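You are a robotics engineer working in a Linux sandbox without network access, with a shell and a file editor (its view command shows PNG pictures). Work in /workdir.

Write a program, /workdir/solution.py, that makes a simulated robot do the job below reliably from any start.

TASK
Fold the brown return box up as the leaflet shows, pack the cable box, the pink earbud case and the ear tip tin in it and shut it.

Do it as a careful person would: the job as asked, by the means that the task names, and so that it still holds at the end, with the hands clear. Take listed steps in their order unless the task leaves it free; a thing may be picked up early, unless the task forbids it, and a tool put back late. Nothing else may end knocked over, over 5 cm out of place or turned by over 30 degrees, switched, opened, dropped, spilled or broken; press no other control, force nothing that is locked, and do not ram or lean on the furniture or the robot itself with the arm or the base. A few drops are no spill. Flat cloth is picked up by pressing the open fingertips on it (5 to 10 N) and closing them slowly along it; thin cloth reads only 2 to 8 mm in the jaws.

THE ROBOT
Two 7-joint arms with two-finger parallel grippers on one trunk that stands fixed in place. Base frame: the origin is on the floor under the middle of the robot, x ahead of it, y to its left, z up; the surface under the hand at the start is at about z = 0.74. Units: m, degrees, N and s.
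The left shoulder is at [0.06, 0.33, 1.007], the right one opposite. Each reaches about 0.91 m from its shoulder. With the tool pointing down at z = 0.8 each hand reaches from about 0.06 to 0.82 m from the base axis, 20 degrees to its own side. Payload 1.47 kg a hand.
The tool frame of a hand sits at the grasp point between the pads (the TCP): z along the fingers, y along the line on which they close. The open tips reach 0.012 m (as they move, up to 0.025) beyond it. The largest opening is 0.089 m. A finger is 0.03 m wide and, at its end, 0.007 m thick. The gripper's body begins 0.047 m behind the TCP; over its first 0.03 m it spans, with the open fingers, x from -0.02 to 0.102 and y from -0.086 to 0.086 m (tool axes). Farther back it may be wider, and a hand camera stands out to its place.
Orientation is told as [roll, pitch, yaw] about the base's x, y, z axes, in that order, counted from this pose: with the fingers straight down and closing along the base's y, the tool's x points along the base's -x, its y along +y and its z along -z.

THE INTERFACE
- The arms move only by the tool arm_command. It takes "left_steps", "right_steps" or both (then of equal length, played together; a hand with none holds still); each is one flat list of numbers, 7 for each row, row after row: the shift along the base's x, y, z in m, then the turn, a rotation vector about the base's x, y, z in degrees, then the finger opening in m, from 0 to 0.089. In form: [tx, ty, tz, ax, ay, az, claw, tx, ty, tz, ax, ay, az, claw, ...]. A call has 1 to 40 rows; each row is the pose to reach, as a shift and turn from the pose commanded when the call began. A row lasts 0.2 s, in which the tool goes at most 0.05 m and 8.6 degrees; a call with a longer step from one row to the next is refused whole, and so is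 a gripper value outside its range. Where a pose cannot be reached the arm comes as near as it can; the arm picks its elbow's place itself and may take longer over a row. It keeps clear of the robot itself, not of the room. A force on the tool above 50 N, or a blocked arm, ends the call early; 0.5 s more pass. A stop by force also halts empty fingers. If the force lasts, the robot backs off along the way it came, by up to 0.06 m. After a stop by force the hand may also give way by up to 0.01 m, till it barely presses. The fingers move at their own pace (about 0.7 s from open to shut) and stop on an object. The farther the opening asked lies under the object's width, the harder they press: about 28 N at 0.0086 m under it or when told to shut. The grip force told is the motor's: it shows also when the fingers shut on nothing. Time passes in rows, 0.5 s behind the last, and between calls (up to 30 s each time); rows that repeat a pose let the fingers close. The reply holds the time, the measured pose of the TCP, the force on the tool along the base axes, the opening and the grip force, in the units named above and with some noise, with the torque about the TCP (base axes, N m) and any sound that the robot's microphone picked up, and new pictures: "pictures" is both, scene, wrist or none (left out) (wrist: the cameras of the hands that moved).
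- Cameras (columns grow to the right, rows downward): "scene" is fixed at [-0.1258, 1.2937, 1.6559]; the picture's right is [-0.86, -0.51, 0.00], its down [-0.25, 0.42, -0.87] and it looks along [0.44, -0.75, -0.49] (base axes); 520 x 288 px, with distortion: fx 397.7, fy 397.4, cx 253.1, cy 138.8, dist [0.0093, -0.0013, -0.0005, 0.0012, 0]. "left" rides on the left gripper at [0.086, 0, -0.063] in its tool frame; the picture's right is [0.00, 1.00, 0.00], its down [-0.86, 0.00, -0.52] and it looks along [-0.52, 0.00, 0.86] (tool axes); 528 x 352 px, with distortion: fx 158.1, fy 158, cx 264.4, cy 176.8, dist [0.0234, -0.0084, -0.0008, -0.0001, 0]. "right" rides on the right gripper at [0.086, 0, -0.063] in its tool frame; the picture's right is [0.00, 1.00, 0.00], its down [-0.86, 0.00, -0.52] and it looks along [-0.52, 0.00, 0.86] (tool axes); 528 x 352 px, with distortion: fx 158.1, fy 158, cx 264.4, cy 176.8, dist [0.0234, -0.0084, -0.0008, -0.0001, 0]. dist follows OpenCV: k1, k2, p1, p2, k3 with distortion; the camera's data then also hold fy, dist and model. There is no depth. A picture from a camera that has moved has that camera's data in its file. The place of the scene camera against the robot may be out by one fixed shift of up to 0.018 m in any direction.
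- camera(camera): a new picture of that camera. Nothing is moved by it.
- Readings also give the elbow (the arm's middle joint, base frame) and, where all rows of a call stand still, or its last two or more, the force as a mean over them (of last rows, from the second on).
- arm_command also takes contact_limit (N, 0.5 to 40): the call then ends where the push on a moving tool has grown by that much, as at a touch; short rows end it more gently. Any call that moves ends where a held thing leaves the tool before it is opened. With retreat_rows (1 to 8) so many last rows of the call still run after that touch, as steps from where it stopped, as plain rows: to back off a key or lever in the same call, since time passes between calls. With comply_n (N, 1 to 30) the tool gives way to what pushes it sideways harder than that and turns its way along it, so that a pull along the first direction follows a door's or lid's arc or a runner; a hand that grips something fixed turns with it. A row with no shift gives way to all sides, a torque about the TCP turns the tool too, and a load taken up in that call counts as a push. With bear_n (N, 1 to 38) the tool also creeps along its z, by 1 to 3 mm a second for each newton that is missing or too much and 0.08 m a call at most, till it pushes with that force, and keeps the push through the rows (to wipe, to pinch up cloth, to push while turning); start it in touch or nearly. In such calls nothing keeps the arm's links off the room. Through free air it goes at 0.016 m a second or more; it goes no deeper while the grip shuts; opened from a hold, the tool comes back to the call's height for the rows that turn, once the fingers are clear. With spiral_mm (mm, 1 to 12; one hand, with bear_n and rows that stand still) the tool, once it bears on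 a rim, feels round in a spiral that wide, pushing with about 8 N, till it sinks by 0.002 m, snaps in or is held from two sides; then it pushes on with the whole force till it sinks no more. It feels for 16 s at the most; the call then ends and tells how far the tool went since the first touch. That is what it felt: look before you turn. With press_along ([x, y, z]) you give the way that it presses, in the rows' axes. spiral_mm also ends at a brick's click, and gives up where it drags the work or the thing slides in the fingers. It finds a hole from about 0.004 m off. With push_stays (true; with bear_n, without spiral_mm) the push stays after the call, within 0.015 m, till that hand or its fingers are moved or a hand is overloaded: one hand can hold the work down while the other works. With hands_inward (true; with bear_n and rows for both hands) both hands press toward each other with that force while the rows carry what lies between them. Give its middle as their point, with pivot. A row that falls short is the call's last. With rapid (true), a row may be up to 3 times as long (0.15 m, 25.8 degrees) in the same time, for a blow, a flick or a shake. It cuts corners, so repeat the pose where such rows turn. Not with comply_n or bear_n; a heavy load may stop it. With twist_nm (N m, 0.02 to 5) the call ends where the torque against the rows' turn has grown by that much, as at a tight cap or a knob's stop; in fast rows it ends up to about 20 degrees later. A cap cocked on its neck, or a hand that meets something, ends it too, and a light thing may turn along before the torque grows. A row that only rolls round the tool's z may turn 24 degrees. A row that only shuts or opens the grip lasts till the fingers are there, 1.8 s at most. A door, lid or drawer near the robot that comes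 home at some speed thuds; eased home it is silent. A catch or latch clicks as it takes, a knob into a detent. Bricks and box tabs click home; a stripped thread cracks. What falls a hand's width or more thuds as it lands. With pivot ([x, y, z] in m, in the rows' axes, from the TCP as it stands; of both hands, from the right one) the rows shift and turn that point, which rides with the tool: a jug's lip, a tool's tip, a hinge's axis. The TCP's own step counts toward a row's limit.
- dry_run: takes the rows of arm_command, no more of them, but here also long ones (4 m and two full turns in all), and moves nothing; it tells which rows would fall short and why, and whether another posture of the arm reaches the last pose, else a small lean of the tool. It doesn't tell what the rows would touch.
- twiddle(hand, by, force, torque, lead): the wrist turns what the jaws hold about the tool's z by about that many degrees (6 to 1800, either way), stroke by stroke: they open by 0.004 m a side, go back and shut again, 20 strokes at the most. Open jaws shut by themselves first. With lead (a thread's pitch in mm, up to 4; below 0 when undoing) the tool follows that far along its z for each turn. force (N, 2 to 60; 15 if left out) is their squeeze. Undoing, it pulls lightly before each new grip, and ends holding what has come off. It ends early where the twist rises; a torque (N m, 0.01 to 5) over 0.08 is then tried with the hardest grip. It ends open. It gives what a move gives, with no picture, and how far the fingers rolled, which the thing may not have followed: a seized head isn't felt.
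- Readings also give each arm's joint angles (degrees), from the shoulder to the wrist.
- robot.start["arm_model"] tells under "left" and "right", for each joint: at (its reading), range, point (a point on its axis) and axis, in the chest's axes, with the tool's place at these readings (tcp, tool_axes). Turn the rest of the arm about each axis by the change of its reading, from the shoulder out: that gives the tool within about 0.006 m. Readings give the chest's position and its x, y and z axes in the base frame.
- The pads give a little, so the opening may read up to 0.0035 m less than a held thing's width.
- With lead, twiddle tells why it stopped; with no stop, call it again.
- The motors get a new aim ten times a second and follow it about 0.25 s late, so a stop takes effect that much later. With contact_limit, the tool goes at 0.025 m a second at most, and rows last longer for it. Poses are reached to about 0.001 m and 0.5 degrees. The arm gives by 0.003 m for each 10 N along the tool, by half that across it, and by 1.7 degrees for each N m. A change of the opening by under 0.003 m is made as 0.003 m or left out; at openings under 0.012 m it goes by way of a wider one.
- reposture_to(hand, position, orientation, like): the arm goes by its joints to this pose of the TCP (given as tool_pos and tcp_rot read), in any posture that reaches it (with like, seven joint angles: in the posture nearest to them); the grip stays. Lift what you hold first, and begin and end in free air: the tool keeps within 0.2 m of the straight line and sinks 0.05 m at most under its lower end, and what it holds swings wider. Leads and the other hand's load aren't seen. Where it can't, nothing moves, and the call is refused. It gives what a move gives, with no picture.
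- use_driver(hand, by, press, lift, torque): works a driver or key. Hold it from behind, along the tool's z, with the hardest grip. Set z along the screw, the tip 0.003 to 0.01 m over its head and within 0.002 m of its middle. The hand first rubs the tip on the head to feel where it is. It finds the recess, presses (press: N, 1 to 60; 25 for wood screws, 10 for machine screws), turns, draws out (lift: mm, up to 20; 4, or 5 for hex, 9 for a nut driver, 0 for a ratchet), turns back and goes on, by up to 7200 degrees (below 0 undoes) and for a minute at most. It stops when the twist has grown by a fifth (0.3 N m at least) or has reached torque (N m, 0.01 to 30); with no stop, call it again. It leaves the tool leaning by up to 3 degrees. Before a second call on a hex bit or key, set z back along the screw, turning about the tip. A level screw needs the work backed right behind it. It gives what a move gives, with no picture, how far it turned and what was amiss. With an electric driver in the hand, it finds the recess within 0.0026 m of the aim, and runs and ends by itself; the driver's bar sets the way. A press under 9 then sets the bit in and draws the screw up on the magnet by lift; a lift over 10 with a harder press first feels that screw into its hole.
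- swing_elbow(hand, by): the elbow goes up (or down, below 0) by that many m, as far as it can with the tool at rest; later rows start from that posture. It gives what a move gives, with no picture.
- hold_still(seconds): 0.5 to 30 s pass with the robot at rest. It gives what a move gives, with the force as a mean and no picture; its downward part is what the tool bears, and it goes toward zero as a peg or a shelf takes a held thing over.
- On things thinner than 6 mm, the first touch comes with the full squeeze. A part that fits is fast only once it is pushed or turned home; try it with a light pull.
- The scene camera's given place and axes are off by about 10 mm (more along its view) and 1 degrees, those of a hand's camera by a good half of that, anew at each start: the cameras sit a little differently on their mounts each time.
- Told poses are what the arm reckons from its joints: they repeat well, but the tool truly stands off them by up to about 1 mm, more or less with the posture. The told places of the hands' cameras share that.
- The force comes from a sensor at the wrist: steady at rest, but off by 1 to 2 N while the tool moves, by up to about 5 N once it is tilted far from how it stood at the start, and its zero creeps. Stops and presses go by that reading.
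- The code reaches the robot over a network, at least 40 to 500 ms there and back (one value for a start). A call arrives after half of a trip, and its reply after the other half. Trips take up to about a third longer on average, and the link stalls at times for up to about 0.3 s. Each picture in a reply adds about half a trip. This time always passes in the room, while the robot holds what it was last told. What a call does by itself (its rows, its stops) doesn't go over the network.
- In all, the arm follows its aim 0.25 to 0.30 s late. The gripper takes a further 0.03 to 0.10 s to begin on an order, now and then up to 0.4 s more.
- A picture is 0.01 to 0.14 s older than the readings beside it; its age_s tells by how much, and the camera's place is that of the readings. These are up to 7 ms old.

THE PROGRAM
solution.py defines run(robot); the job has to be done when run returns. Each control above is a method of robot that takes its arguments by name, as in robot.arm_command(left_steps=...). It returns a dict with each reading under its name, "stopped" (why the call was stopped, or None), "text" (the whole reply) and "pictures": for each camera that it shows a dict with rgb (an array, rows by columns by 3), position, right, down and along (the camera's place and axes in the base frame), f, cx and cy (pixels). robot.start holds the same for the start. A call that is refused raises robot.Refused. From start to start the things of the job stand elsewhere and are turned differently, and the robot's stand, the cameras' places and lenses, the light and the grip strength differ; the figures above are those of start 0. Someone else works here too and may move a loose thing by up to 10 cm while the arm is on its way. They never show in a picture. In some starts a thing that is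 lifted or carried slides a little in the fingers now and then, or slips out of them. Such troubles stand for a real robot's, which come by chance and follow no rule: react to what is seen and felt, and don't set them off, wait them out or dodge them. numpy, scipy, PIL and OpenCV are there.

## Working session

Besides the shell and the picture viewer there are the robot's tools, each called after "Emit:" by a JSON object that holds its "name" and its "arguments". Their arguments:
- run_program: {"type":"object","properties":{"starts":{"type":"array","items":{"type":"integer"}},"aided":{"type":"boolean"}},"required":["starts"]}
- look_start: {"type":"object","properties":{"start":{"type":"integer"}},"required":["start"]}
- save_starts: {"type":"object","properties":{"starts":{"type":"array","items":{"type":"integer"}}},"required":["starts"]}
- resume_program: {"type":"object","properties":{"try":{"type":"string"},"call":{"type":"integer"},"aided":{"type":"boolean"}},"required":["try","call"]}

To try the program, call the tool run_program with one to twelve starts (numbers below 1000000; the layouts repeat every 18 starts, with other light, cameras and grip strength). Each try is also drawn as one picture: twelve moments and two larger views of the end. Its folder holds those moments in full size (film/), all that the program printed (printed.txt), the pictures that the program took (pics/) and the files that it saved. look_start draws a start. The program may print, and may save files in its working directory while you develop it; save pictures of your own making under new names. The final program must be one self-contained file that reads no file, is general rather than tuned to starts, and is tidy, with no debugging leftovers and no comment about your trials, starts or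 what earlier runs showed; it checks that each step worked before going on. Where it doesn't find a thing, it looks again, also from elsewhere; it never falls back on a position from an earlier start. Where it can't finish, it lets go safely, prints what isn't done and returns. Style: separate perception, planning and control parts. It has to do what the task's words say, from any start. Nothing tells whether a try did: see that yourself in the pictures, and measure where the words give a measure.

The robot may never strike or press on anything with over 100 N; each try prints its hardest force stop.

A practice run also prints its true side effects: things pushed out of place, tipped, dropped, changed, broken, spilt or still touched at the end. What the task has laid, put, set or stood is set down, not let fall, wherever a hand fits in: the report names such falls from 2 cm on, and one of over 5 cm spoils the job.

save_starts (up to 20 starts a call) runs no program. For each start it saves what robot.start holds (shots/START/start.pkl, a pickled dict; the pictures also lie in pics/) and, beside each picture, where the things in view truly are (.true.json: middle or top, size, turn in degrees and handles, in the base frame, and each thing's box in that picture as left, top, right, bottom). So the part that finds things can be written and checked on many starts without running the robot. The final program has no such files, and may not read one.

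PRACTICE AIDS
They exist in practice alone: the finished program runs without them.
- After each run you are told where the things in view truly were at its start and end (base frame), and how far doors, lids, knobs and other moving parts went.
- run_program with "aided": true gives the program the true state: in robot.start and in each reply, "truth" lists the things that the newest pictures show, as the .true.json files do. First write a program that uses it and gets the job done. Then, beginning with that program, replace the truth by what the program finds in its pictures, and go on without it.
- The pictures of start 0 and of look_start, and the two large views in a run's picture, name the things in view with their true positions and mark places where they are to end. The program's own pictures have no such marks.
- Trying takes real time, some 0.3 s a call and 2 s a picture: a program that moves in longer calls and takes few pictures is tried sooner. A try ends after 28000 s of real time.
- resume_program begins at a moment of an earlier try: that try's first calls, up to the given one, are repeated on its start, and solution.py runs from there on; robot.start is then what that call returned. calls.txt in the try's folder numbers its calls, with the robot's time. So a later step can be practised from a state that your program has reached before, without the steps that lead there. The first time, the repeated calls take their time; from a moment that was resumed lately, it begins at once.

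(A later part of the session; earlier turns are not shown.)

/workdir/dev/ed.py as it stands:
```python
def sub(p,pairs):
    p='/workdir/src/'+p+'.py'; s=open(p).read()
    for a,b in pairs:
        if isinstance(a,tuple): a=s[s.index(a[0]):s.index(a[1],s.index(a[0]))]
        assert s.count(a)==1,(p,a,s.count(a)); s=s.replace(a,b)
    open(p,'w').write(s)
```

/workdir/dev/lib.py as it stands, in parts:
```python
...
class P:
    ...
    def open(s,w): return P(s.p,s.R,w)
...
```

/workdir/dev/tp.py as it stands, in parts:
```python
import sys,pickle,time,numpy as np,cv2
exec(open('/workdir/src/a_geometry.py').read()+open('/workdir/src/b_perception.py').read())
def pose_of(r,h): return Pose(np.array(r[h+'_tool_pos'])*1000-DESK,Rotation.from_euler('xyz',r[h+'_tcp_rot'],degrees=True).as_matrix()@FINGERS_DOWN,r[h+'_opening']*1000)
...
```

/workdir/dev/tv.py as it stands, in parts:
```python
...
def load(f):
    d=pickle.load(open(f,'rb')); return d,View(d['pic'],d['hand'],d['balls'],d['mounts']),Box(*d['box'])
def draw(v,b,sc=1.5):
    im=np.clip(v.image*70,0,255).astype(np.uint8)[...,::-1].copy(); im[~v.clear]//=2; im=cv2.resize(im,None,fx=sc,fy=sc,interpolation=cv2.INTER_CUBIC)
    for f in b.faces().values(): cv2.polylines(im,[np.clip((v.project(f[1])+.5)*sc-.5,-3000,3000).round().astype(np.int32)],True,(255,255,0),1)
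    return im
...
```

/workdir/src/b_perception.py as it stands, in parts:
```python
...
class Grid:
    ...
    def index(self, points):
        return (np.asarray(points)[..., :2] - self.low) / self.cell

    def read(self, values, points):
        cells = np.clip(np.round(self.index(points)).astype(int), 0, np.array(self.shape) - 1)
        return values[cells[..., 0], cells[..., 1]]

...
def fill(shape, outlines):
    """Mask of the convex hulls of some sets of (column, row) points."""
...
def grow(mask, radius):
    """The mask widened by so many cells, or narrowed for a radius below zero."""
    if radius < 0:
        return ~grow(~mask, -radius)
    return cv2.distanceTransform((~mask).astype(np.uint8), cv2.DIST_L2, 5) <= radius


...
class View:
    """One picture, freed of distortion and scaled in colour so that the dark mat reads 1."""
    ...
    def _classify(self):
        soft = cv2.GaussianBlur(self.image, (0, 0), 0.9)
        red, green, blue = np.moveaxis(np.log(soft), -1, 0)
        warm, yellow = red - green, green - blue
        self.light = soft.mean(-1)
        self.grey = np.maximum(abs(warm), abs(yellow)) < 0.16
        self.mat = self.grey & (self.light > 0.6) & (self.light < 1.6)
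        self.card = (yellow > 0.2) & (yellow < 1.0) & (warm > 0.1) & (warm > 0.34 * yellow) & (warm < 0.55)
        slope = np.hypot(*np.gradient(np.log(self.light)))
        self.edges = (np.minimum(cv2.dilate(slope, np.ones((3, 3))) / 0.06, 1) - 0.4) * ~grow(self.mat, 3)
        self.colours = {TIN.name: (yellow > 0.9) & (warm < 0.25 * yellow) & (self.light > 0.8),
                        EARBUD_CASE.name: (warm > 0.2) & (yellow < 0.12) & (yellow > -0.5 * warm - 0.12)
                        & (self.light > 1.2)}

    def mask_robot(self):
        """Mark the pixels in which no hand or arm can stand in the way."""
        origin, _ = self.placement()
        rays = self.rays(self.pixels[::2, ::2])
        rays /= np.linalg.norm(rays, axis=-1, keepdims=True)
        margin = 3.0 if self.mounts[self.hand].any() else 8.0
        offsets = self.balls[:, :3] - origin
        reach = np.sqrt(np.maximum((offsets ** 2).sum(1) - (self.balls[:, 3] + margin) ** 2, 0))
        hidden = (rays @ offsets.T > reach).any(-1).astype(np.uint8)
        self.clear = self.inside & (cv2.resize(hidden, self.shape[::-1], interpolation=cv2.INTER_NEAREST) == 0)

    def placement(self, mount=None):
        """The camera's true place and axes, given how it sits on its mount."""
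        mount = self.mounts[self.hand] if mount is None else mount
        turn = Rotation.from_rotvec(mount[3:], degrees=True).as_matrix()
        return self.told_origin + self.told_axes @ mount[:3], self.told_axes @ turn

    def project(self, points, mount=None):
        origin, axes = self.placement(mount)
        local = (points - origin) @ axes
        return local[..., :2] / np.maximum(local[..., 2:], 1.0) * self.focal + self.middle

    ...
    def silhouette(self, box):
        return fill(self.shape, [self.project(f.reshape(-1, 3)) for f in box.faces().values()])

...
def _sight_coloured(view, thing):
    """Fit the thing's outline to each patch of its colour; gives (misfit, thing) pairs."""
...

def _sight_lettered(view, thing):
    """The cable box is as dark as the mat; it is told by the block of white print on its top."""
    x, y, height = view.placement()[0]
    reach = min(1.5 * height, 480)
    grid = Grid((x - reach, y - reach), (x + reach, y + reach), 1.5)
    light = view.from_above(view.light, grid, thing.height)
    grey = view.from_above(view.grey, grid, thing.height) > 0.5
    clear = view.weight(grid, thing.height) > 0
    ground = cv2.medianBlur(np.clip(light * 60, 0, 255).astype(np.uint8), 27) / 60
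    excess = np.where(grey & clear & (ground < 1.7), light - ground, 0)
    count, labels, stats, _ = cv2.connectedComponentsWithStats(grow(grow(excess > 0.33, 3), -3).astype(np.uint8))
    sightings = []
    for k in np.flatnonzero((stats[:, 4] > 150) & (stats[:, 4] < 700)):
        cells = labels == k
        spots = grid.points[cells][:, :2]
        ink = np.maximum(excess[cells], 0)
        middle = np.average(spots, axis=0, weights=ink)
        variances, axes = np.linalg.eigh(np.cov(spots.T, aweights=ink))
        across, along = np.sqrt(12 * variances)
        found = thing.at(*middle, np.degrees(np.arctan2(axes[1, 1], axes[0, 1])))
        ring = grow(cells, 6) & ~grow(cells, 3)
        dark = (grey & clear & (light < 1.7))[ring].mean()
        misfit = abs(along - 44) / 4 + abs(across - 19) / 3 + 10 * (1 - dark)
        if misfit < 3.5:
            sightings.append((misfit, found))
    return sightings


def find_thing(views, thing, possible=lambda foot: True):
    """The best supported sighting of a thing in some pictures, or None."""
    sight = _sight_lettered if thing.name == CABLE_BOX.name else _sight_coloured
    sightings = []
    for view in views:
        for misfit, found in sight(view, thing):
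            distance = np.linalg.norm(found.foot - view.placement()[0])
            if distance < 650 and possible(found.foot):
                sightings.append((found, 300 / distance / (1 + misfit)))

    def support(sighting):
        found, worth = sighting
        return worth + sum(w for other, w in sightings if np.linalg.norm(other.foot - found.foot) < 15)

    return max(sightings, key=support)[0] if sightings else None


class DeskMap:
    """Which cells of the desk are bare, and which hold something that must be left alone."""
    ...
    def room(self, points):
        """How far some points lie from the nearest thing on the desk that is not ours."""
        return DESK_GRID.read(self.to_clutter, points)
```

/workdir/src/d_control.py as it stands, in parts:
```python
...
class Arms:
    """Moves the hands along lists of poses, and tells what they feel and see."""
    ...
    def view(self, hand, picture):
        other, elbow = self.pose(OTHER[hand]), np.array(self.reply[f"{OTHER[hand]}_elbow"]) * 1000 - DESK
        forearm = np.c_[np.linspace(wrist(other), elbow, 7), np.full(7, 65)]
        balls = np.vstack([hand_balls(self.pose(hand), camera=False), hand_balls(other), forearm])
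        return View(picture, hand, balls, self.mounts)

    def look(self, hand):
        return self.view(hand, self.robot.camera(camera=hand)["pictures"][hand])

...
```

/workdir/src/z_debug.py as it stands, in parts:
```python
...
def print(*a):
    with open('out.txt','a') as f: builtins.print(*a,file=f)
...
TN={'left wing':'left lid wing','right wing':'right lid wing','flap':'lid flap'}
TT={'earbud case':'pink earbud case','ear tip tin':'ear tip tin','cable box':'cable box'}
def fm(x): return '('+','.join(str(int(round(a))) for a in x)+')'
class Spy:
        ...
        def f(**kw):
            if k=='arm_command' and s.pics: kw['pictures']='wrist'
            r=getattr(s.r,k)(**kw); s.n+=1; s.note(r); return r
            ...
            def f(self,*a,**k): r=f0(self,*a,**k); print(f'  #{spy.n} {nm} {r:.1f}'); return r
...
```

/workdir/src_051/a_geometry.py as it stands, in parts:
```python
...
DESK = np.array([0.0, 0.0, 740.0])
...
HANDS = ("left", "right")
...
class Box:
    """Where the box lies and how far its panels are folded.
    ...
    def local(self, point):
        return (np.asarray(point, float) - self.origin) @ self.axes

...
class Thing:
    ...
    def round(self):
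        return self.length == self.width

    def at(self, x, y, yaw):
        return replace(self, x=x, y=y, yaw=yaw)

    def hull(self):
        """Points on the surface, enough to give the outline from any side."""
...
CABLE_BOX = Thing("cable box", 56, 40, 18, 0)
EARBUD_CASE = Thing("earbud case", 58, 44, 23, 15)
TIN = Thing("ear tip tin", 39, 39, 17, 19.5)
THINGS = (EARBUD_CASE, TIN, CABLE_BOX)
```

View /workdir/runs/053_start16/film.png

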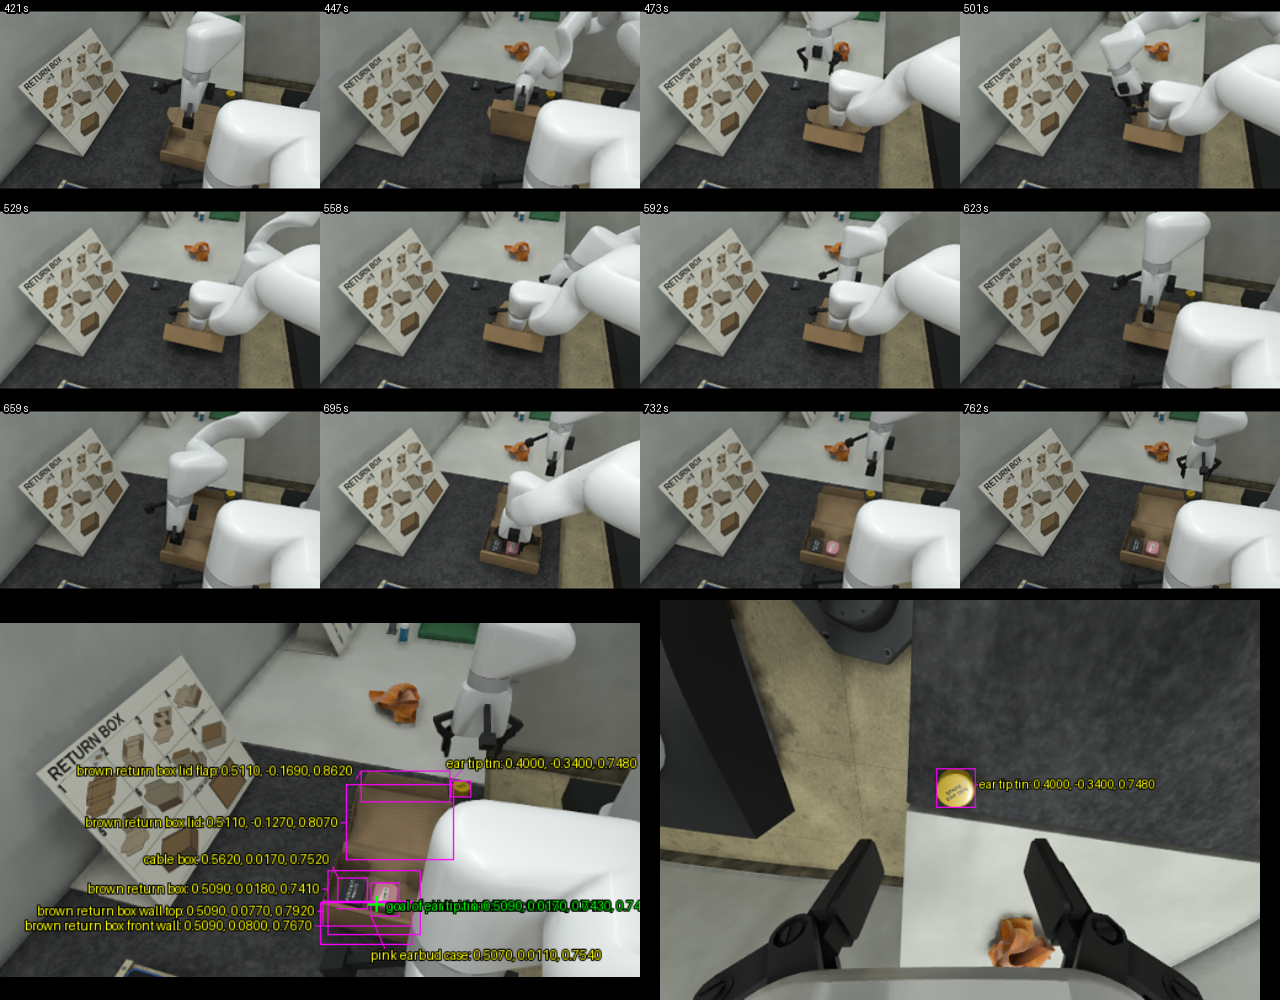

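```bash
cd /workdir && cat dev/tv.py | head -40; ls runs/053_start16/view_29*; cat dev/dm.py
```

```text
"tv.py 'run glob' call... : replay locate_box on saved views with given doubts (python expr in D env var)"
import sys,pickle,glob,os
exec(''.join(open(f'/workdir/src/{n}.py').read() for n in ('a_geometry','b_perception','c_planning','d_control','e_job')))
SH={'left side':'LS','right side':'RS','left front ear':'LF','right front ear':'RF','left back ear':'LB','right back ear':'RB','front wall':'FW','wall top':'WT','inner wall':'IW','back wall':'BW','lid':'LID','left wing':'LW','right wing':'RW','flap':'FL','tipped':'TIP'}
TN={'left wing':'left lid wing','right wing':'right lid wing','flap':'lid flap'}
def load(f):
    d=pickle.load(open(f,'rb')); return d,View(d['pic'],d['hand'],d['balls'],d['mounts']),Box(*d['box'])
def draw(v,b,sc=1.5):
    im=np.clip(v.image*70,0,255).astype(np.uint8)[...,::-1].copy(); im[~v.clear]//=2; im=cv2.resize(im,None,fx=sc,fy=sc,interpolation=cv2.INTER_CUBIC)
    for f in b.faces().values(): cv2.polylines(im,[np.clip((v.project(f[1])+.5)*sc-.5,-3000,3000).round().astype(np.int32)],True,(255,255,0),1)
    return im
if __name__=='__main__':
    ims=[]
    for f in sorted(sum((glob.glob('/workdir/runs/'+a) for a in sys.argv[2:]),[])):
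        d,v,b=load(f); D=eval(sys.argv[1]); r,q=locate_box(v,b,D); L=sorted({n for c in D for n in c[0]}); T=d['truth']
        print(f[14:],f'q{q:.2f} mv{b.offset(r):.1f}',' '.join(f"{SH[n]}={r.fold(n):.0f}/{T.get('brown return box '+TN.get(n,n),{}).get('now',float('nan')):.0f}" for n in L)); ims.append(draw(v,r))
    ims=ims[:4]; ims+=[ims[0]*0]*(len(ims)%2); cv2.imwrite('/workdir/v/f.png',np.vstack([np.hstack(ims[i:i+2]) for i in range(0,len(ims),2)]))
runs/053_start16/view_291_left.pkl
runs/053_start16/view_294_right.pkl
"desk maps with the site: dm.py state.pkl..."
import sys,pickle; exec(''.join(open(f'/workdir/src/{n}.py').read() for n in ('a_geometry','b_perception','c_planning')))
ims=[]
for f in sys.argv[1:]:
    st=pickle.load(open(f,'rb')); D=DeskMap.__new__(DeskMap); D.__dict__.update(st['desk']); S=choose_site(D); b=Box(*st['box'])
    im=np.dstack([np.clip(D.to_unsafe*6,0,120)]*3).astype(np.uint8); im[D.to_clutter==0]=(0,0,200)
    im=cv2.resize(im,None,fx=1.5,fy=1.5,interpolation=0)
    def poly(P,c): cv2.polylines(im,[cv2.convexHull((DESK_GRID.index(P)[:,::-1]*1.5).astype(np.int32))],True,c,1)
    for a in areas(S,SITE_WORK): poly(a,(0,255,0))
    for a in areas(b,BLANK): poly(a,(0,255,255))
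    for t in st['things'].values(): poly(Thing(*t).hull(),(255,200,0))
    im=im[::-1,::-1][40:-20].copy(); cv2.putText(im,f'{f.split("/")[-2]} front {D.front:.0f} site {S.x:.0f},{S.y:.0f}',(5,15),0,.5,(255,255,255),1); ims.append(im)
while len(ims)%2: ims.append(ims[0]*0)
cv2.imwrite('/workdir/v/f.png',np.vstack([np.hstack(ims[k:k+2]) for k in range(0,len(ims),2)]))
```

```bash
cd /workdir && cat > /tmp/t1.py <<'EOF'
import sys; sys.argv=['x']; exec(open('/workdir/dev/tv.py').read().split("if __name__")[0])
d,v,b=load('/workdir/runs/053_start16/view_294_right.pkl')
print(_sight_coloured(v,TIN))
st=pickle.load(open('/workdir/runs/053_start16/state_15.pkl','rb')); D=DeskMap.__new__(DeskMap); D.__dict__.update(st['desk'])
print(st['things'], D.room(np.array([400,-340,0])))
im=draw(v,b,1); m=im.copy(); m[v.colours[TIN.name]]=(255,0,255)
cv2.imwrite('/workdir/v/g.png',cv2.resize(np.hstack([im,m]),None,fx=1.4,fy=1.4))
EOF
python3 /tmp/t1.py; python3 dev/dm.py runs/053_start16/state_15.pkl runs/051_start4/state_15.pkl
```

```text
[]
{'earbud case': ('earbud case', 58, 44, 23, 15, np.float64(507.62541712100045), np.float64(14.900874963885595), np.float64(90.34367655838163)), 'ear tip tin': ('ear tip tin', 39, 39, 17, 19.5, np.float64(401.26536578239904), np.float64(-339.81647297682355), np.float64(70.24440028219762)), 'cable box': ('cable box', 56, 40, 18, 0, np.float64(563.8671143622978), np.float64(16.516268961866732), np.float64(-89.36368356577512))} 38.3628
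```

View /workdir/v/g.png

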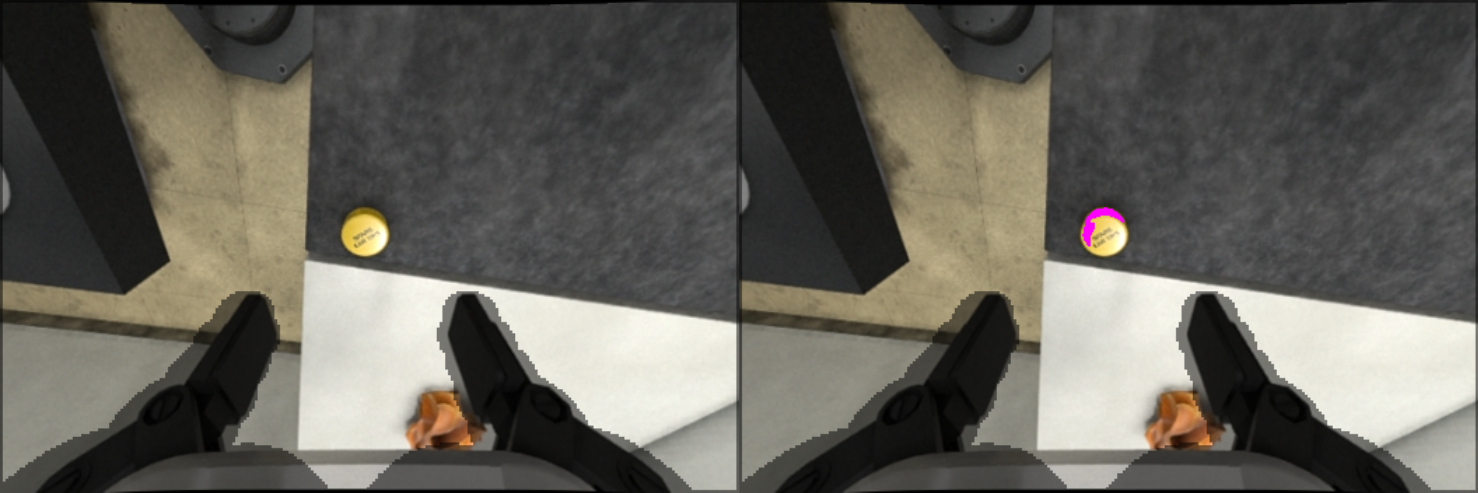

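View /workdir/v/f.png

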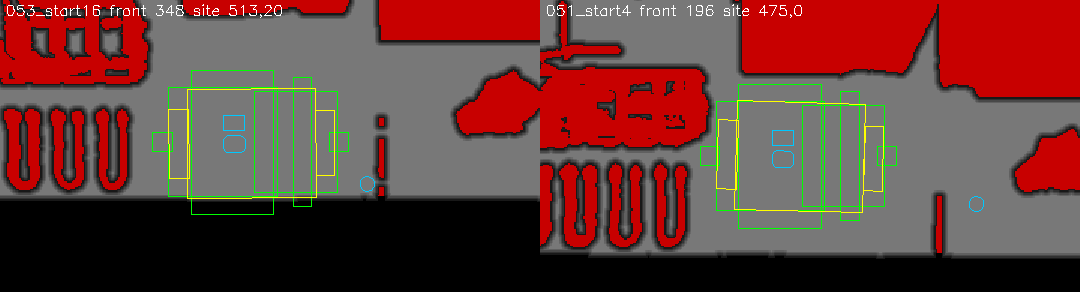

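```bash
cd /workdir && ls runs/*/view_*.pkl | wc -l; ls -d runs/*/ | wc -l; ls runs/*/view_*.pkl | cut -d/ -f2 | uniq -c; nproc; ls shots | head -30; ls dev; cat > dev/rate.py <<'EOF'
"detection rate of the things over the saved views: rate.py [glob]"
import sys; A=sys.argv[1:]; exec(open('/workdir/dev/tv.py').read().split("if __name__")[0])
from multiprocessing import Pool
TT={'earbud case':'pink earbud case','ear tip tin':'ear tip tin','cable box':'cable box'}
def one(f):
    d=pickle.load(open(f,'rb'))
    if d['box'] is None or not d['truth']: return []
    v=View(d['pic'],d['hand'],d['balls'],d['mounts']); b=Box(*d['box']); out=[]
    for t in THINGS:
        T=d['truth'].get(TT[t.name])
        if not T: continue
        c=np.array(T['centre'])*1000-DESK; tr=t.at(c[0],c[1],T['yaw']); px=v.project(tr.hull()+(c[2]-t.height/2)*Z)
        if px.min()<3 or px[:,0].max()>524 or px[:,1].max()>348: continue
        m=fill(v.shape,[px]); u,w,_=b.local(tr.foot); inside=abs(u)<60 and abs(w)<90
        if v.clear[m].mean()<.97 or (not inside and (v.silhouette(b)&m).any()): continue
        dist=np.linalg.norm(tr.foot-v.placement()[0])
        if dist>450: continue
        r=find_thing([v],t,lambda p:np.linalg.norm(p-tr.foot)<60)
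        x,y=px.mean(0).astype(int); im=np.clip(v.image*70,0,255).astype(np.uint8)[...,::-1]; im=cv2.copyMakeBorder(im,40,40,40,40,0)[y:y+80,x:x+80]
        out.append((t.name,f,dist,inside,None if r is None else np.linalg.norm(r.foot-tr.foot),im,d['step']))
    return out
if __name__=='__main__':
    fs=sorted(sum((glob.glob('/workdir/runs/'+a+'/view_*.pkl') for a in (A or ['*'])),[]))
    with Pool(4) as p: R=sum(p.map(one,fs,8),[])
    ims=[]
    for t in THINGS:
        for inside in (0,1):
            for lo,hi in ((0,260),(260,450)):
                r=[x for x in R if x[0]==t.name and x[3]==inside and lo<x[2]<=hi]; e=[x[4] for x in r if x[4] is not None]
                if r: print(t.name,'in' if inside else 'out',hi,len(e),'/',len(r),'err p50,p90,max',np.percentile(e,[50,90,100]).round(1) if e else '')
                for x in [x for x in r if x[4] is None or x[4]>12][:12]:
                    im=cv2.resize(x[5],None,fx=1.3,fy=1.3); cv2.putText(im,x[1][14:17]+x[1].split('start')[1].replace('/view','')[:-8].join(' _'),(0,9),0,.33,(0,255,0) if x[4] is None else (0,0,255),1); ims.append(im)
    while len(ims)%12: ims.append(ims[0]*0)
    cv2.imwrite('/workdir/v/f.png',np.vstack([np.hstack(ims[k:k+12]) for k in range(0,len(ims),12)]))
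EOF
time python3 dev/rate.py
```

```text
504
71
     19 041_start0
     17 041_start11
     18 041_start12
     21 041_start4
      2 042_start11
      8 043_start11
     14 044_start0
      7 044_start12
     26 045_start0
     20 045_start11
     36 046_start0
     45 046_start11
     17 046_start12
     20 046_start4
      1 048_start0
      1 049_start0
      5 050_start0
     56 051_start12
     45 051_start14
     40 051_start16
     53 051_start4
     11 052_start16
     22 053_start16
2
0
1
10
11
12
13
14
15
16
17
2
3
4
5
6
7
8
9
__pycache__
dm.py
ed.py
flow.py
geo0.py
hold.py
hold2.py
hold3.py
hold4.py
hold5.py
kin.py
lay.py
lib.py
mock.py
outline_fit.py
poses.json
reach.py
show.py
sim.py
solid.py
st_ears.pkl
st_front.pkl
st_fup.pkl
st_sides.pkl
steps.py
t1.py
t2.py
th.py
tp.py
tq.py
tv.py
vis.py
earbud case out 260 18 / 19 err p50,p90,max [2.4 2.6 2.9]
earbud case out 450 67 / 75 err p50,p90,max [ 5.3  7.9 14.3]
earbud case in 260 0 / 1 err p50,p90,max 
earbud case in 450 17 / 33 err p50,p90,max [4.2 7.1 7.9]
ear tip tin out 260 15 / 24 err p50,p90,max [2.1 2.4 2.8]
ear tip tin out 450 95 / 101 err p50,p90,max [2.1 3.6 6.6]
ear tip tin in 260 0 / 3 err p50,p90,max 
ear tip tin in 450 8 / 21 err p50,p90,max [5.1 6.9 7.4]
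cable box out 260 46 / 46 err p50,p90,max [2.9 4.3 4.6]
cable box out 450 43 / 69 err p50,p90,max [2.3 3.5 4.9]
cable box in 260 7 / 12 err p50,p90,max [2.6 3.2 3.4]
cable box in 450 15 / 28 err p50,p90,max [1.5 3.3 3.5]
real	0m32.174s
user	0m59.500s
sys	0m2.974s
```

View /workdir/v/f.png

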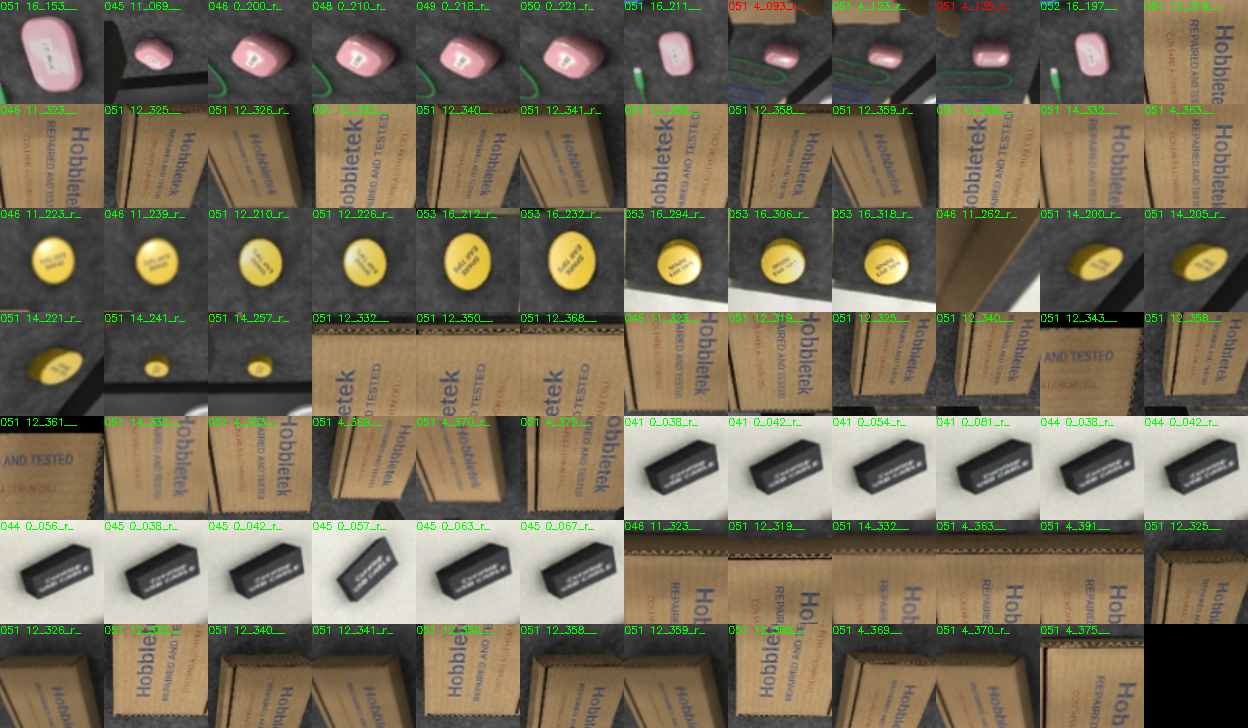

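```bash
cd /workdir && cat > /tmp/t2.py <<'EOF'
import sys; sys.argv=['x']; exec(open('/workdir/dev/tv.py').read().split("if __name__")[0])
TT={'earbud case':'pink earbud case','ear tip tin':'ear tip tin','cable box':'cable box'}
C=[(TIN,'046_start11/view_223_right'),(TIN,'051_start12/view_226_right'),(TIN,'053_start16/view_232_right'),(TIN,'053_start16/view_294_right'),(TIN,'051_start14/view_200_right'),(TIN,'051_start14/view_241_right'),
(EARBUD_CASE,'051_start16/view_153_left'),(EARBUD_CASE,'045_start11/view_069_*'),(EARBUD_CASE,'046_start0/view_200_*'),(EARBUD_CASE,'051_start16/view_211_left'),(EARBUD_CASE,'051_start4/view_093_*'),(EARBUD_CASE,'053_start16/view_189_*')]
cols=[]
for t,f in C:
    f=glob.glob('/workdir/runs/'+f+'.pkl')[0]; d,v,b=load(f); T=d['truth'][TT[t.name]]
    c=np.array(T['centre'])*1000-DESK; tr=t.at(c[0],c[1],T['yaw']); px=v.project(tr.hull()); x,y=px.mean(0).astype(int)
    soft=cv2.GaussianBlur(v.image,(0,0),.9); r,g,bl=np.moveaxis(np.log(soft),-1,0); m=grow(fill(v.shape,[px]),-1.5)
    print(t.name,f[14:-4],'warm',np.percentile((r-g)[m],[3,25,50,75,97]).round(2),'yel',np.percentile((g-bl)[m],[3,25,50,75,97]).round(2),'light',np.percentile(v.light[m],[3,50,97]).round(1))
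    im=np.clip(v.image*70,0,255).astype(np.uint8)[...,::-1].copy(); k=im.copy(); k[v.colours[t.name]]=(255,0,0); k[~v.clear]//=3
    cut=lambda a:cv2.resize(cv2.copyMakeBorder(a,35,35,35,35,0)[y:y+70,x:x+70],None,fx=1.6,fy=1.6)
    cols.append(np.vstack([cut(im),cut(k)]))
cv2.imwrite('/workdir/v/f.png',np.hstack(cols))
d,v,b=load('/workdir/runs/053_start16/view_294_right.pkl'); soft=cv2.GaussianBlur(v.image,(0,0),.9); r,g,bl=np.moveaxis(np.log(soft),-1,0)
for n,(x,y) in dict(floor=(170,120),white=(400,260),duster=(315,300)).items(): print(n,(r-g)[y,x],(g-bl)[y,x],v.light[y,x])
EOF
python3 /tmp/t2.py
```

```text
ear tip tin 046_start11/view_223_right warm [0.06 0.11 0.13 0.14 0.15] yel [0.24 0.52 0.66 0.83 0.98] light [1.9 2.5 3.5]
ear tip tin 051_start12/view_226_right warm [0.01 0.08 0.11 0.12 0.13] yel [0.18 0.45 0.65 0.82 0.97] light [1.7 2.4 3.1]
ear tip tin 053_start16/view_232_right warm [0.11 0.13 0.14 0.15 0.16] yel [0.46 0.61 0.73 0.91 1.12] light [1.5 2.4 2.9]
ear tip tin 053_start16/view_294_right warm [0.04 0.11 0.14 0.15 0.19] yel [0.18 0.47 0.68 0.9  1.54] light [1.  2.4 3.6]
ear tip tin 051_start14/view_200_right warm [0.11 0.13 0.14 0.18 0.2 ] yel [0.55 0.65 0.72 1.31 1.92] light [0.8 2.1 2.5]
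ear tip tin 051_start14/view_241_right warm [0.12 0.12 0.13 0.17 0.2 ] yel [0.61 0.67 0.72 1.02 1.78] light [0.8 2.2 2.5]
earbud case 051_start16/view_153_left warm [0.04 0.1  0.18 0.21 0.35] yel [-0.05 -0.05 -0.04 -0.02  0.02] light [1.1 2.8 2.9]
earbud case 045_start11/view_069_left warm [0.1  0.26 0.33 0.36 0.38] yel [-0.07 -0.07 -0.06 -0.04  0.02] light [0.8 2.4 3.1]
earbud case 046_start0/view_200_right warm [0.05 0.26 0.31 0.36 0.4 ] yel [-0.05 -0.04 -0.04 -0.02  0.04] light [0.7 2.5 3.3]
earbud case 051_start16/view_211_left warm [0.05 0.09 0.16 0.21 0.3 ] yel [-0.05 -0.05 -0.04 -0.01  0.02] light [1.4 2.8 2.9]
earbud case 051_start4/view_093_right warm [0.13 0.26 0.32 0.37 0.4 ] yel [-0.06 -0.04 -0.03 -0.02  0.02] light [0.7 1.7 3.2]
earbud case 053_start16/view_189_right warm [0.15 0.22 0.29 0.35 0.38] yel [-0.05 -0.04 -0.03 -0.02  0.13] light [0.8 1.8 3.3]
floor 0.08976805 0.25395375 1.6739208
white 0.0045802593 0.05115211 3.2507265
duster 0.41630638 0.45093417 2.1992376
```

View /workdir/v/f.png

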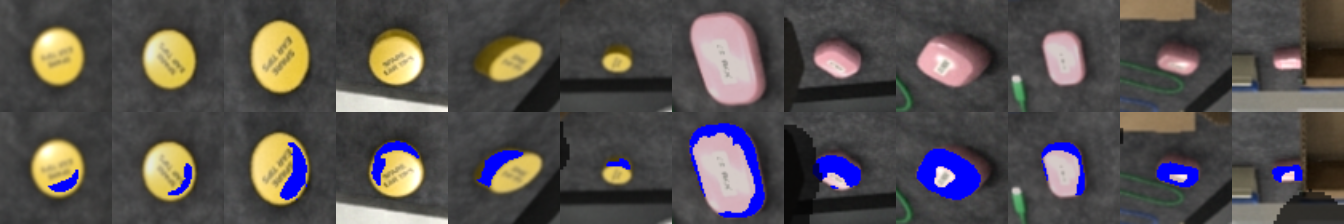

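Emit:
{"name": "save_starts", "arguments": {"starts": [200,201,202,203,204,205,206,207,208,209,210,211,212,213,214,215,216,217,218,219]}}

```text
shots/200: start.pkl, pics/000_scene.true.json, pics/000_right.true.json, pics/000_left.true.json
shots/201: start.pkl, pics/000_scene.true.json, pics/000_right.true.json, pics/000_left.true.json
shots/202: start.pkl, pics/000_scene.true.json, pics/000_right.true.json, pics/000_left.true.json
shots/203: start.pkl, pics/000_scene.true.json, pics/000_right.true.json, pics/000_left.true.json
shots/204: start.pkl, pics/000_scene.true.json, pics/000_right.true.json, pics/000_left.true.json
shots/205: start.pkl, pics/000_scene.true.json, pics/000_right.true.json, pics/000_left.true.json
shots/206: start.pkl, pics/000_scene.true.json, pics/000_right.true.json, pics/000_left.true.json
shots/207: start.pkl, pics/000_scene.true.json, pics/000_right.true.json, pics/000_left.true.json
shots/208: start.pkl, pics/000_scene.true.json, pics/000_right.true.json, pics/000_left.true.json
shots/209: start.pkl, pics/000_scene.true.json, pics/000_right.true.json, pics/000_left.true.json
shots/210: start.pkl, pics/000_scene.true.json, pics/000_right.true.json, pics/000_left.true.json
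shots/211: start.pkl, pics/000_scene.true.json, pics/000_right.true.json, pics/000_left.true.json
shots/212: start.pkl, pics/000_scene.true.json, pics/000_right.true.json, pics/000_left.true.json
shots/213: start.pkl, pics/000_scene.true.json, pics/000_right.true.json, pics/000_left.true.json
shots/214: start.pkl, pics/000_scene.true.json, pics/000_right.true.json, pics/000_left.true.json
shots/215: start.pkl, pics/000_scene.true.json, pics/000_right.true.json, pics/000_left.true.json
shots/216: start.pkl, pics/000_scene.true.json, pics/000_right.true.json, pics/000_left.true.json
shots/217: start.pkl, pics/000_scene.true.json, pics/000_right.true.json, pics/000_left.true.json
shots/218: start.pkl, pics/000_scene.true.json, pics/000_right.true.json, pics/000_left.true.json
shots/219: start.pkl, pics/000_scene.true.json, pics/000_right.true.json, pics/000_left.true.json
```

```bash
cd /workdir && cat > /tmp/e2.py <<'EOF'
exec(open('dev/ed.py').read())
sub('b_perception',[(('''        self.colours = {TIN.name''','''    def mask_robot'''),'''        lemon = yellow > np.interp(self.light, [0.5, 1.6, 2.4, 3.2], [0.9, 0.48, 0.38, 0.17])
        rosy = warm > np.interp(self.light, [0.5, 0.7, 1.2, 2.5], [0.35, 0.22, 0.18, 0.11])
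        self.colours = {TIN.name: lemon & (warm > 0) & (warm < 0.24 * yellow + 0.03),
                        EARBUD_CASE.name: rosy & (yellow < 0.3 * warm + 0.02) & (yellow > -0.3 * warm - 0.08)}

''')])
EOF
cat dev/ed.py; python3 /tmp/e2.py && sed -n '/def _classify/,/def mask_robot/p' src/b_perception.py && sed -i "s/if d\['box'\] is None or not d\['truth'\]: return \[\]/if d['box'] is None or not d['truth'] or d['truth'].get('brown return box lid',{}).get('now',0)>20: return []/" dev/rate.py && python3 /tmp/t2.py >/dev/null && cp v/f.png v/g.png && python3 dev/rate.py
```

```text
def sub(p,pairs):
    p='/workdir/src/'+p+'.py'; s=open(p).read()
    for a,b in pairs:
        if isinstance(a,tuple): a=s[s.index(a[0]):s.index(a[1],s.index(a[0]))]
        assert s.count(a)==1,(p,a,s.count(a)); s=s.replace(a,b)
    open(p,'w').write(s)
    def _classify(self):
        soft = cv2.GaussianBlur(self.image, (0, 0), 0.9)
        red, green, blue = np.moveaxis(np.log(soft), -1, 0)
        warm, yellow = red - green, green - blue
        self.light = soft.mean(-1)
        self.grey = np.maximum(abs(warm), abs(yellow)) < 0.16
        self.mat = self.grey & (self.light > 0.6) & (self.light < 1.6)
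        self.card = (yellow > 0.2) & (yellow < 1.0) & (warm > 0.1) & (warm > 0.34 * yellow) & (warm < 0.55)
        slope = np.hypot(*np.gradient(np.log(self.light)))
        self.edges = (np.minimum(cv2.dilate(slope, np.ones((3, 3))) / 0.06, 1) - 0.4) * ~grow(self.mat, 3)
        lemon = yellow > np.interp(self.light, [0.5, 1.6, 2.4, 3.2], [0.9, 0.48, 0.38, 0.17])
        rosy = warm > np.interp(self.light, [0.5, 0.7, 1.2, 2.5], [0.35, 0.22, 0.18, 0.11])
        self.colours = {TIN.name: lemon & (warm > 0) & (warm < 0.24 * yellow + 0.03),
                        EARBUD_CASE.name: rosy & (yellow < 0.3 * warm + 0.02) & (yellow > -0.3 * warm - 0.08)}

    def mask_robot(self):
earbud case out 260 19 / 19 err p50,p90,max [2.  2.5 3.1]
earbud case out 450 74 / 75 err p50,p90,max [3.  5.  5.6]
earbud case in 450 17 / 17 err p50,p90,max [2.8 4.5 4.8]
ear tip tin out 260 24 / 24 err p50,p90,max [1.7 2.7 3. ]
ear tip tin out 450 96 / 101 err p50,p90,max [2.5 4.7 6.1]
ear tip tin in 450 8 / 8 err p50,p90,max [5.6 6.8 8. ]
cable box out 260 46 / 46 err p50,p90,max [2.9 4.3 4.6]
cable box out 450 43 / 69 err p50,p90,max [2.3 3.5 4.9]
cable box in 260 7 / 7 err p50,p90,max [2.6 3.2 3.4]
cable box in 450 15 / 16 err p50,p90,max [1.5 3.3 3.5]
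```

```bash
cd /workdir && python3 -c "
import cv2,numpy as np
a=cv2.imread('v/g.png');b=cv2.imread('v/f.png')[:104*3]
w=max(a.shape[1],b.shape[1]);P=lambda x:cv2.copyMakeBorder(x,0,0,0,w-x.shape[1],0)
cv2.imwrite('v/f.png',np.vstack([P(a),P(b)]))"; cat shots/200/pics/000_left.true.json | head -c 700; cat dev/tq.py | head -30
```

```text
{"time_s": 0.0, "things": [{"name": "brown return box", "centre": [0.428, -0.032, 0.741], "size": [0.183, 0.123, 0.003], "yaw": -98.0, "tilt": 0, "foot_top_z": [0.74, 0.743], "box": [133, 85, 222, 150]}, {"name": "cable box", "centre": [0.369, -0.221, 0.749], "size": [0.056, 0.04, 0.018], "yaw": -45.0, "tilt": 0, "foot_top_z": [0.74, 0.758], "box": [67, 75, 102, 112]}, {"name": "brown return box inside", "top": [0.429, -0.032, 0.743], "size": [0.156, 0.086], "yaw": -98.0}, {"name": "pink earbud case", "centre": [0.276, 0.256, 0.751], "size": [0.058, 0.044, 0.023], "yaw": 116.0, "tilt": 0, "foot_top_z": [0.74, 0.763], "box": [296, 14, 331, 54]}, {"name": "ear tip tin", "centre": [0.256, -0.19exec(open('/workdir/dev/tp.py').read().split("if __name__")[0]); exec(open('/workdir/src/c_planning.py').read())
maps=[]
for k in range(108,117):
    V=pickle.load(open(f'/workdir/runs/040_start{k}/survey.pkl','rb')); T={t['name']:t for v in V for t in v['truth']}
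    M={h:np.zeros(6) for h in HANDS}; vs=[w for r in V[:3] for w in views_of(r,M)]
    b0=search_box(vs,Box(500,0,0),np.arange(0,360,5)); b,q=fit_box(vs,b0,calibrate=True,spans=(10,6,3,2.5))
    for v in vs: v.mask_robot()
    tb=T['brown return box']; e=np.round([b.x-tb['centre'][0]*1000,b.y-tb['centre'][1]*1000,wrap(b.yaw-tb['yaw']-90)],1)
    th=[find_thing(vs,t) for t in THINGS]; D=DeskMap(vs,b,th); site=choose_site(D); t0=time.time(); free=keep_free(b,site,False)
    im=np.dstack([np.clip(D.to_unsafe*8,0,155),np.clip(D.to_unsafe*8,0,155),np.clip(D.to_clutter*8,0,155)]).astype(np.uint8); im[free==0]//=2
    def draw(o,c):
        for pts in o: cv2.polylines(im,[cv2.convexHull(np.round(DESK_GRID.index(pts)[:,::-1]).astype(np.int32))],True,c)
    draw(areas(b,BLANK),(0,160,255)); draw(areas(site,BLANK),(0,255,0)); draw([t.hull() for t in th],(0,0,255)); out=[]
    for i,t in enumerate(th):
        if DESK_GRID.read(free,t.hull()).min()<5:
            o=th[:i]+th[i+1:]; p=choose_parking(t,o,D,free); g,sp=choose_grip(nearer_hand(t.foot),t,(t.width,),o,D,b); out.append((t.name[:5],int(np.linalg.norm(p-t.foot)),int(hand_yaw(nearer_hand(t.foot),g)))); th[i]=t.at(*p[:2],t.yaw); cv2.line(im,*[tuple(np.round(DESK_GRID.index(x)[::-1]).astype(int).tolist()) for x in (p,t.foot)],(255,0,255)); draw([th[i].hull()],(255,0,255))
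    print(k,e,round(q,2),D.front,(site.x,site.y),choose_side_place(b,site) is b,out,round(time.time()-t0,1)); maps.append(im[::-1,::-1][30:,20:])
cv2.imwrite('/workdir/v/f.png',np.vstack([np.hstack(maps[i:i+3]) for i in (0,3,6)]))
```

View /workdir/v/f.png

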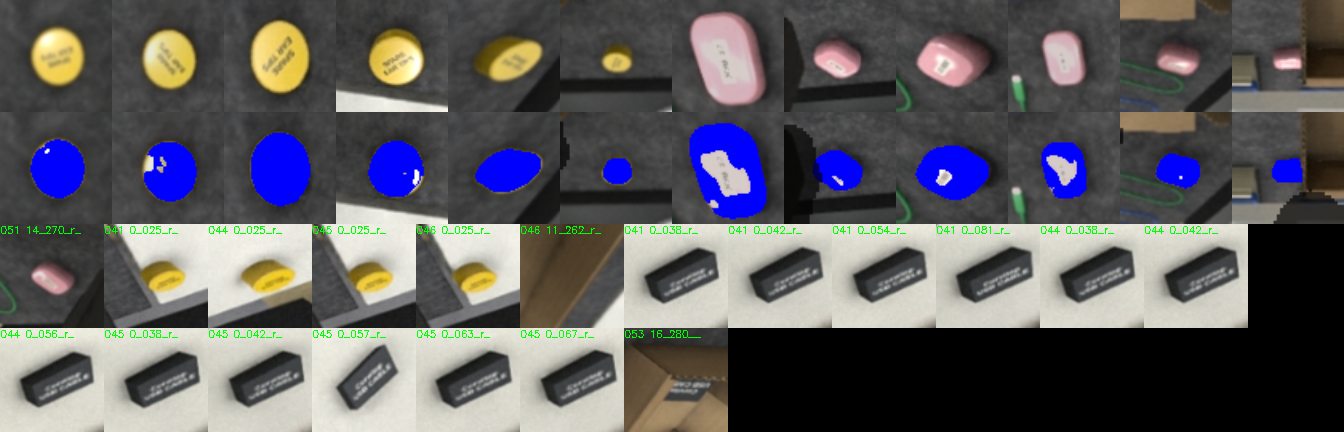

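```bash
cd /workdir && cat > dev/rate2.py <<'EOF'
"misses and phantoms on start shots and saved views"
import sys,json; exec(open('/workdir/dev/tv.py').read().split("if __name__")[0])
from multiprocessing import Pool
TT={'earbud case':'pink earbud case','ear tip tin':'ear tip tin','cable box':'cable box'}
class Rb:
    def __init__(s,r): s.start=r
def crop(v,p,txt,col):
    x,y=np.clip(v.project(p),0,[527,351]).astype(int); im=np.clip(v.image*70,0,255).astype(np.uint8)[...,::-1]; im=cv2.resize(cv2.copyMakeBorder(im,40,40,40,40,0)[y:y+80,x:x+80],None,fx=1.3,fy=1.3); cv2.putText(im,txt,(0,9),0,.33,col,1); return im
def judge(v,truth,tag,rate):
    out=[]
    for t in THINGS:
        T=truth.get(TT[t.name]); S=[s for m,s in (_sight_lettered if t is CABLE_BOX else _sight_coloured)(v,t) if np.linalg.norm(s.foot-v.placement()[0])<650]
        c=np.array(T['centre'])*1000-DESK if T else np.ones(3)*9999
        for s in S:
            if T and np.linalg.norm((s.foot-c)[:2])>45: out.append(('phantom',t.name,crop(v,s.foot,tag+' '+t.name[:5],(0,0,255))))
        if T and rate:
            px=v.project(t.at(c[0],c[1],T['yaw']).hull())
            if px.min()<3 or px[:,0].max()>524 or px[:,1].max()>348 or v.clear[fill(v.shape,[px])].mean()<.97 or np.linalg.norm(c-v.placement()[0])>520: continue
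            ok=any(np.linalg.norm((s.foot-c)[:2])<45 for s in S); out.append(('hit' if ok else 'miss',t.name,crop(v,c,tag+f' {np.linalg.norm(c-v.placement()[0]):.0f}',(0,255,0))))
    return out
def one(f):
    if f.endswith('start.pkl'):
        r=pickle.load(open(f,'rb')); A=Arms(Rb(r)); out=[]
        tr={t['name']:t for h in ('left','right','scene') for t in json.load(open(f.replace('start.pkl',f'pics/000_{h}.true.json')))['things']}
        for h in HANDS: out+=judge(A.view(h,r['pictures'][h]),tr,f.split('/')[-2]+h[0],True)
        return out
    d=pickle.load(open(f,'rb'))
    return judge(View(d['pic'],d['hand'],d['balls'],d['mounts']),d['truth'],f[14:17]+f.split('start')[1].replace('/view','')[:-9],False) if d['truth'] else []
if __name__=='__main__':
    fs=sorted(glob.glob('/workdir/shots/*/start.pkl'))+sorted(sum((glob.glob('/workdir/runs/'+a+'/view_*.pkl') for a in sys.argv[1:]),[]))
    with Pool(2) as p: R=sum(p.map(one,fs,8),[])
    import collections; print(sorted(collections.Counter(x[:2] for x in R).items()))
    ims=[x[2] for x in R if x[0]=='miss'][:36]+[x[2] for x in R if x[0]=='phantom'][:48]
    while len(ims)%12: ims.append(ims[0]*0)
    cv2.imwrite('/workdir/v/f.png',np.vstack([np.hstack(ims[k:k+12]) for k in range(0,len(ims),12)]))
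EOF
python3 dev/rate2.py '051*' '046*' '053*'
```

```text
[(('hit', 'cable box'), 47), (('hit', 'ear tip tin'), 55), (('hit', 'earbud case'), 30), (('miss', 'ear tip tin'), 1), (('phantom', 'cable box'), 24)]
```

View /workdir/v/f.png

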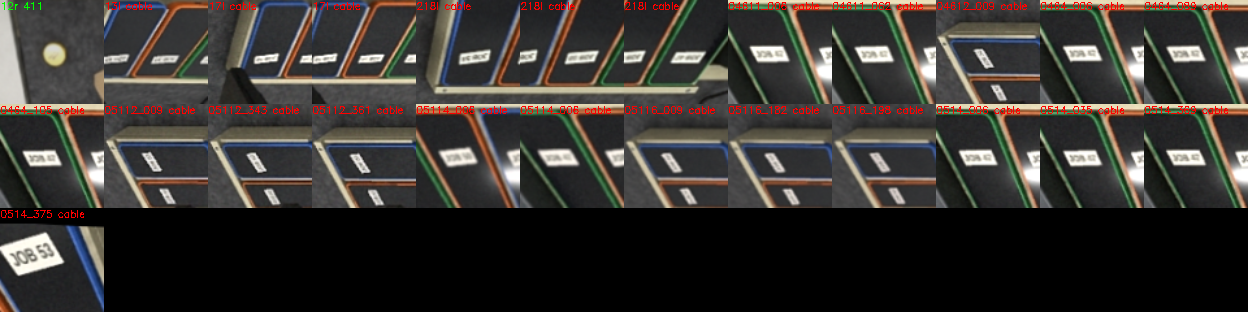

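```bash
cd /workdir && cat > /tmp/t3.py <<'EOF'
import sys; sys.argv=['x']
src=open('/workdir/dev/rate2.py').read().split("if __name__=='__main__':\n    fs")[0]
exec(src)
b=open('/workdir/src/b_perception.py').read(); b=b[b.index('def _sight_lettered'):b.index('def find_thing')].replace("sightings.append((misfit, found))","sightings.append((misfit, found)); ST.append((found.foot,ink.mean(),np.percentile(light[cells],80),np.median(light[ring]),misfit,(~grey[grow(cells,14)]).mean()))")
exec(b); 
def judge(v,truth,tag,rate):
    global ST; ST=[]; T=truth.get('cable box')
    if not T: return []
    _sight_lettered(v,CABLE_BOX); c=np.array(T['centre'])*1000-DESK
    return [(np.linalg.norm((s[0]-c)[:2])<45,*s[1:]) for s in ST if np.linalg.norm(s[0]-v.placement()[0])<650]
fs=sorted(glob.glob('/workdir/shots/*/start.pkl'))+sorted(sum((glob.glob('/workdir/runs/'+a+'/view_*.pkl') for a in ('051*','046*','053*')),[]))
with Pool(2) as p: R=np.array(sum(p.map(one,fs,8),[]))
for k in (1,0): print(k,(R[:,0]==k).sum(),'\n',np.percentile(R[R[:,0]==k][:,1:],[0,5,50,95,100],axis=0).round(2))
EOF
python3 /tmp/t3.py
```

```text
1 198 
 [[0.47 1.37 0.71 0.45 0.  ]
 [0.51 1.6  0.82 1.09 0.  ]
 [0.63 1.87 0.96 1.49 0.  ]
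 [0.8  2.17 1.1  3.16 0.46]
 [0.84 2.38 1.2  3.47 0.49]]
0 24 
 [[0.94 2.69 0.52 1.12 0.1 ]
 [0.96 2.75 0.54 1.14 0.1 ]
 [1.34 3.1  0.64 2.2  0.19]
 [1.76 3.44 0.73 3.25 0.25]
 [2.05 3.54 0.78 3.48 0.29]]
```

```bash
cd /workdir && cat >> /tmp/t3.py <<'EOF'
for k in (1,0): r=R[R[:,0]==k]; print(np.percentile(r[:,2]/r[:,3],[0,5,50,95,100]).round(2),np.percentile(r[:,1]/r[:,3],[0,5,50,95,100]).round(2))
EOF
python3 /tmp/t3.py | tail -2
```

```text
[1.69 1.79 1.94 2.23 2.82] [0.47 0.54 0.66 0.84 1.02]
[3.51 3.83 4.63 6.07 6.6 ] [1.2  1.37 2.1  3.09 3.82]
```

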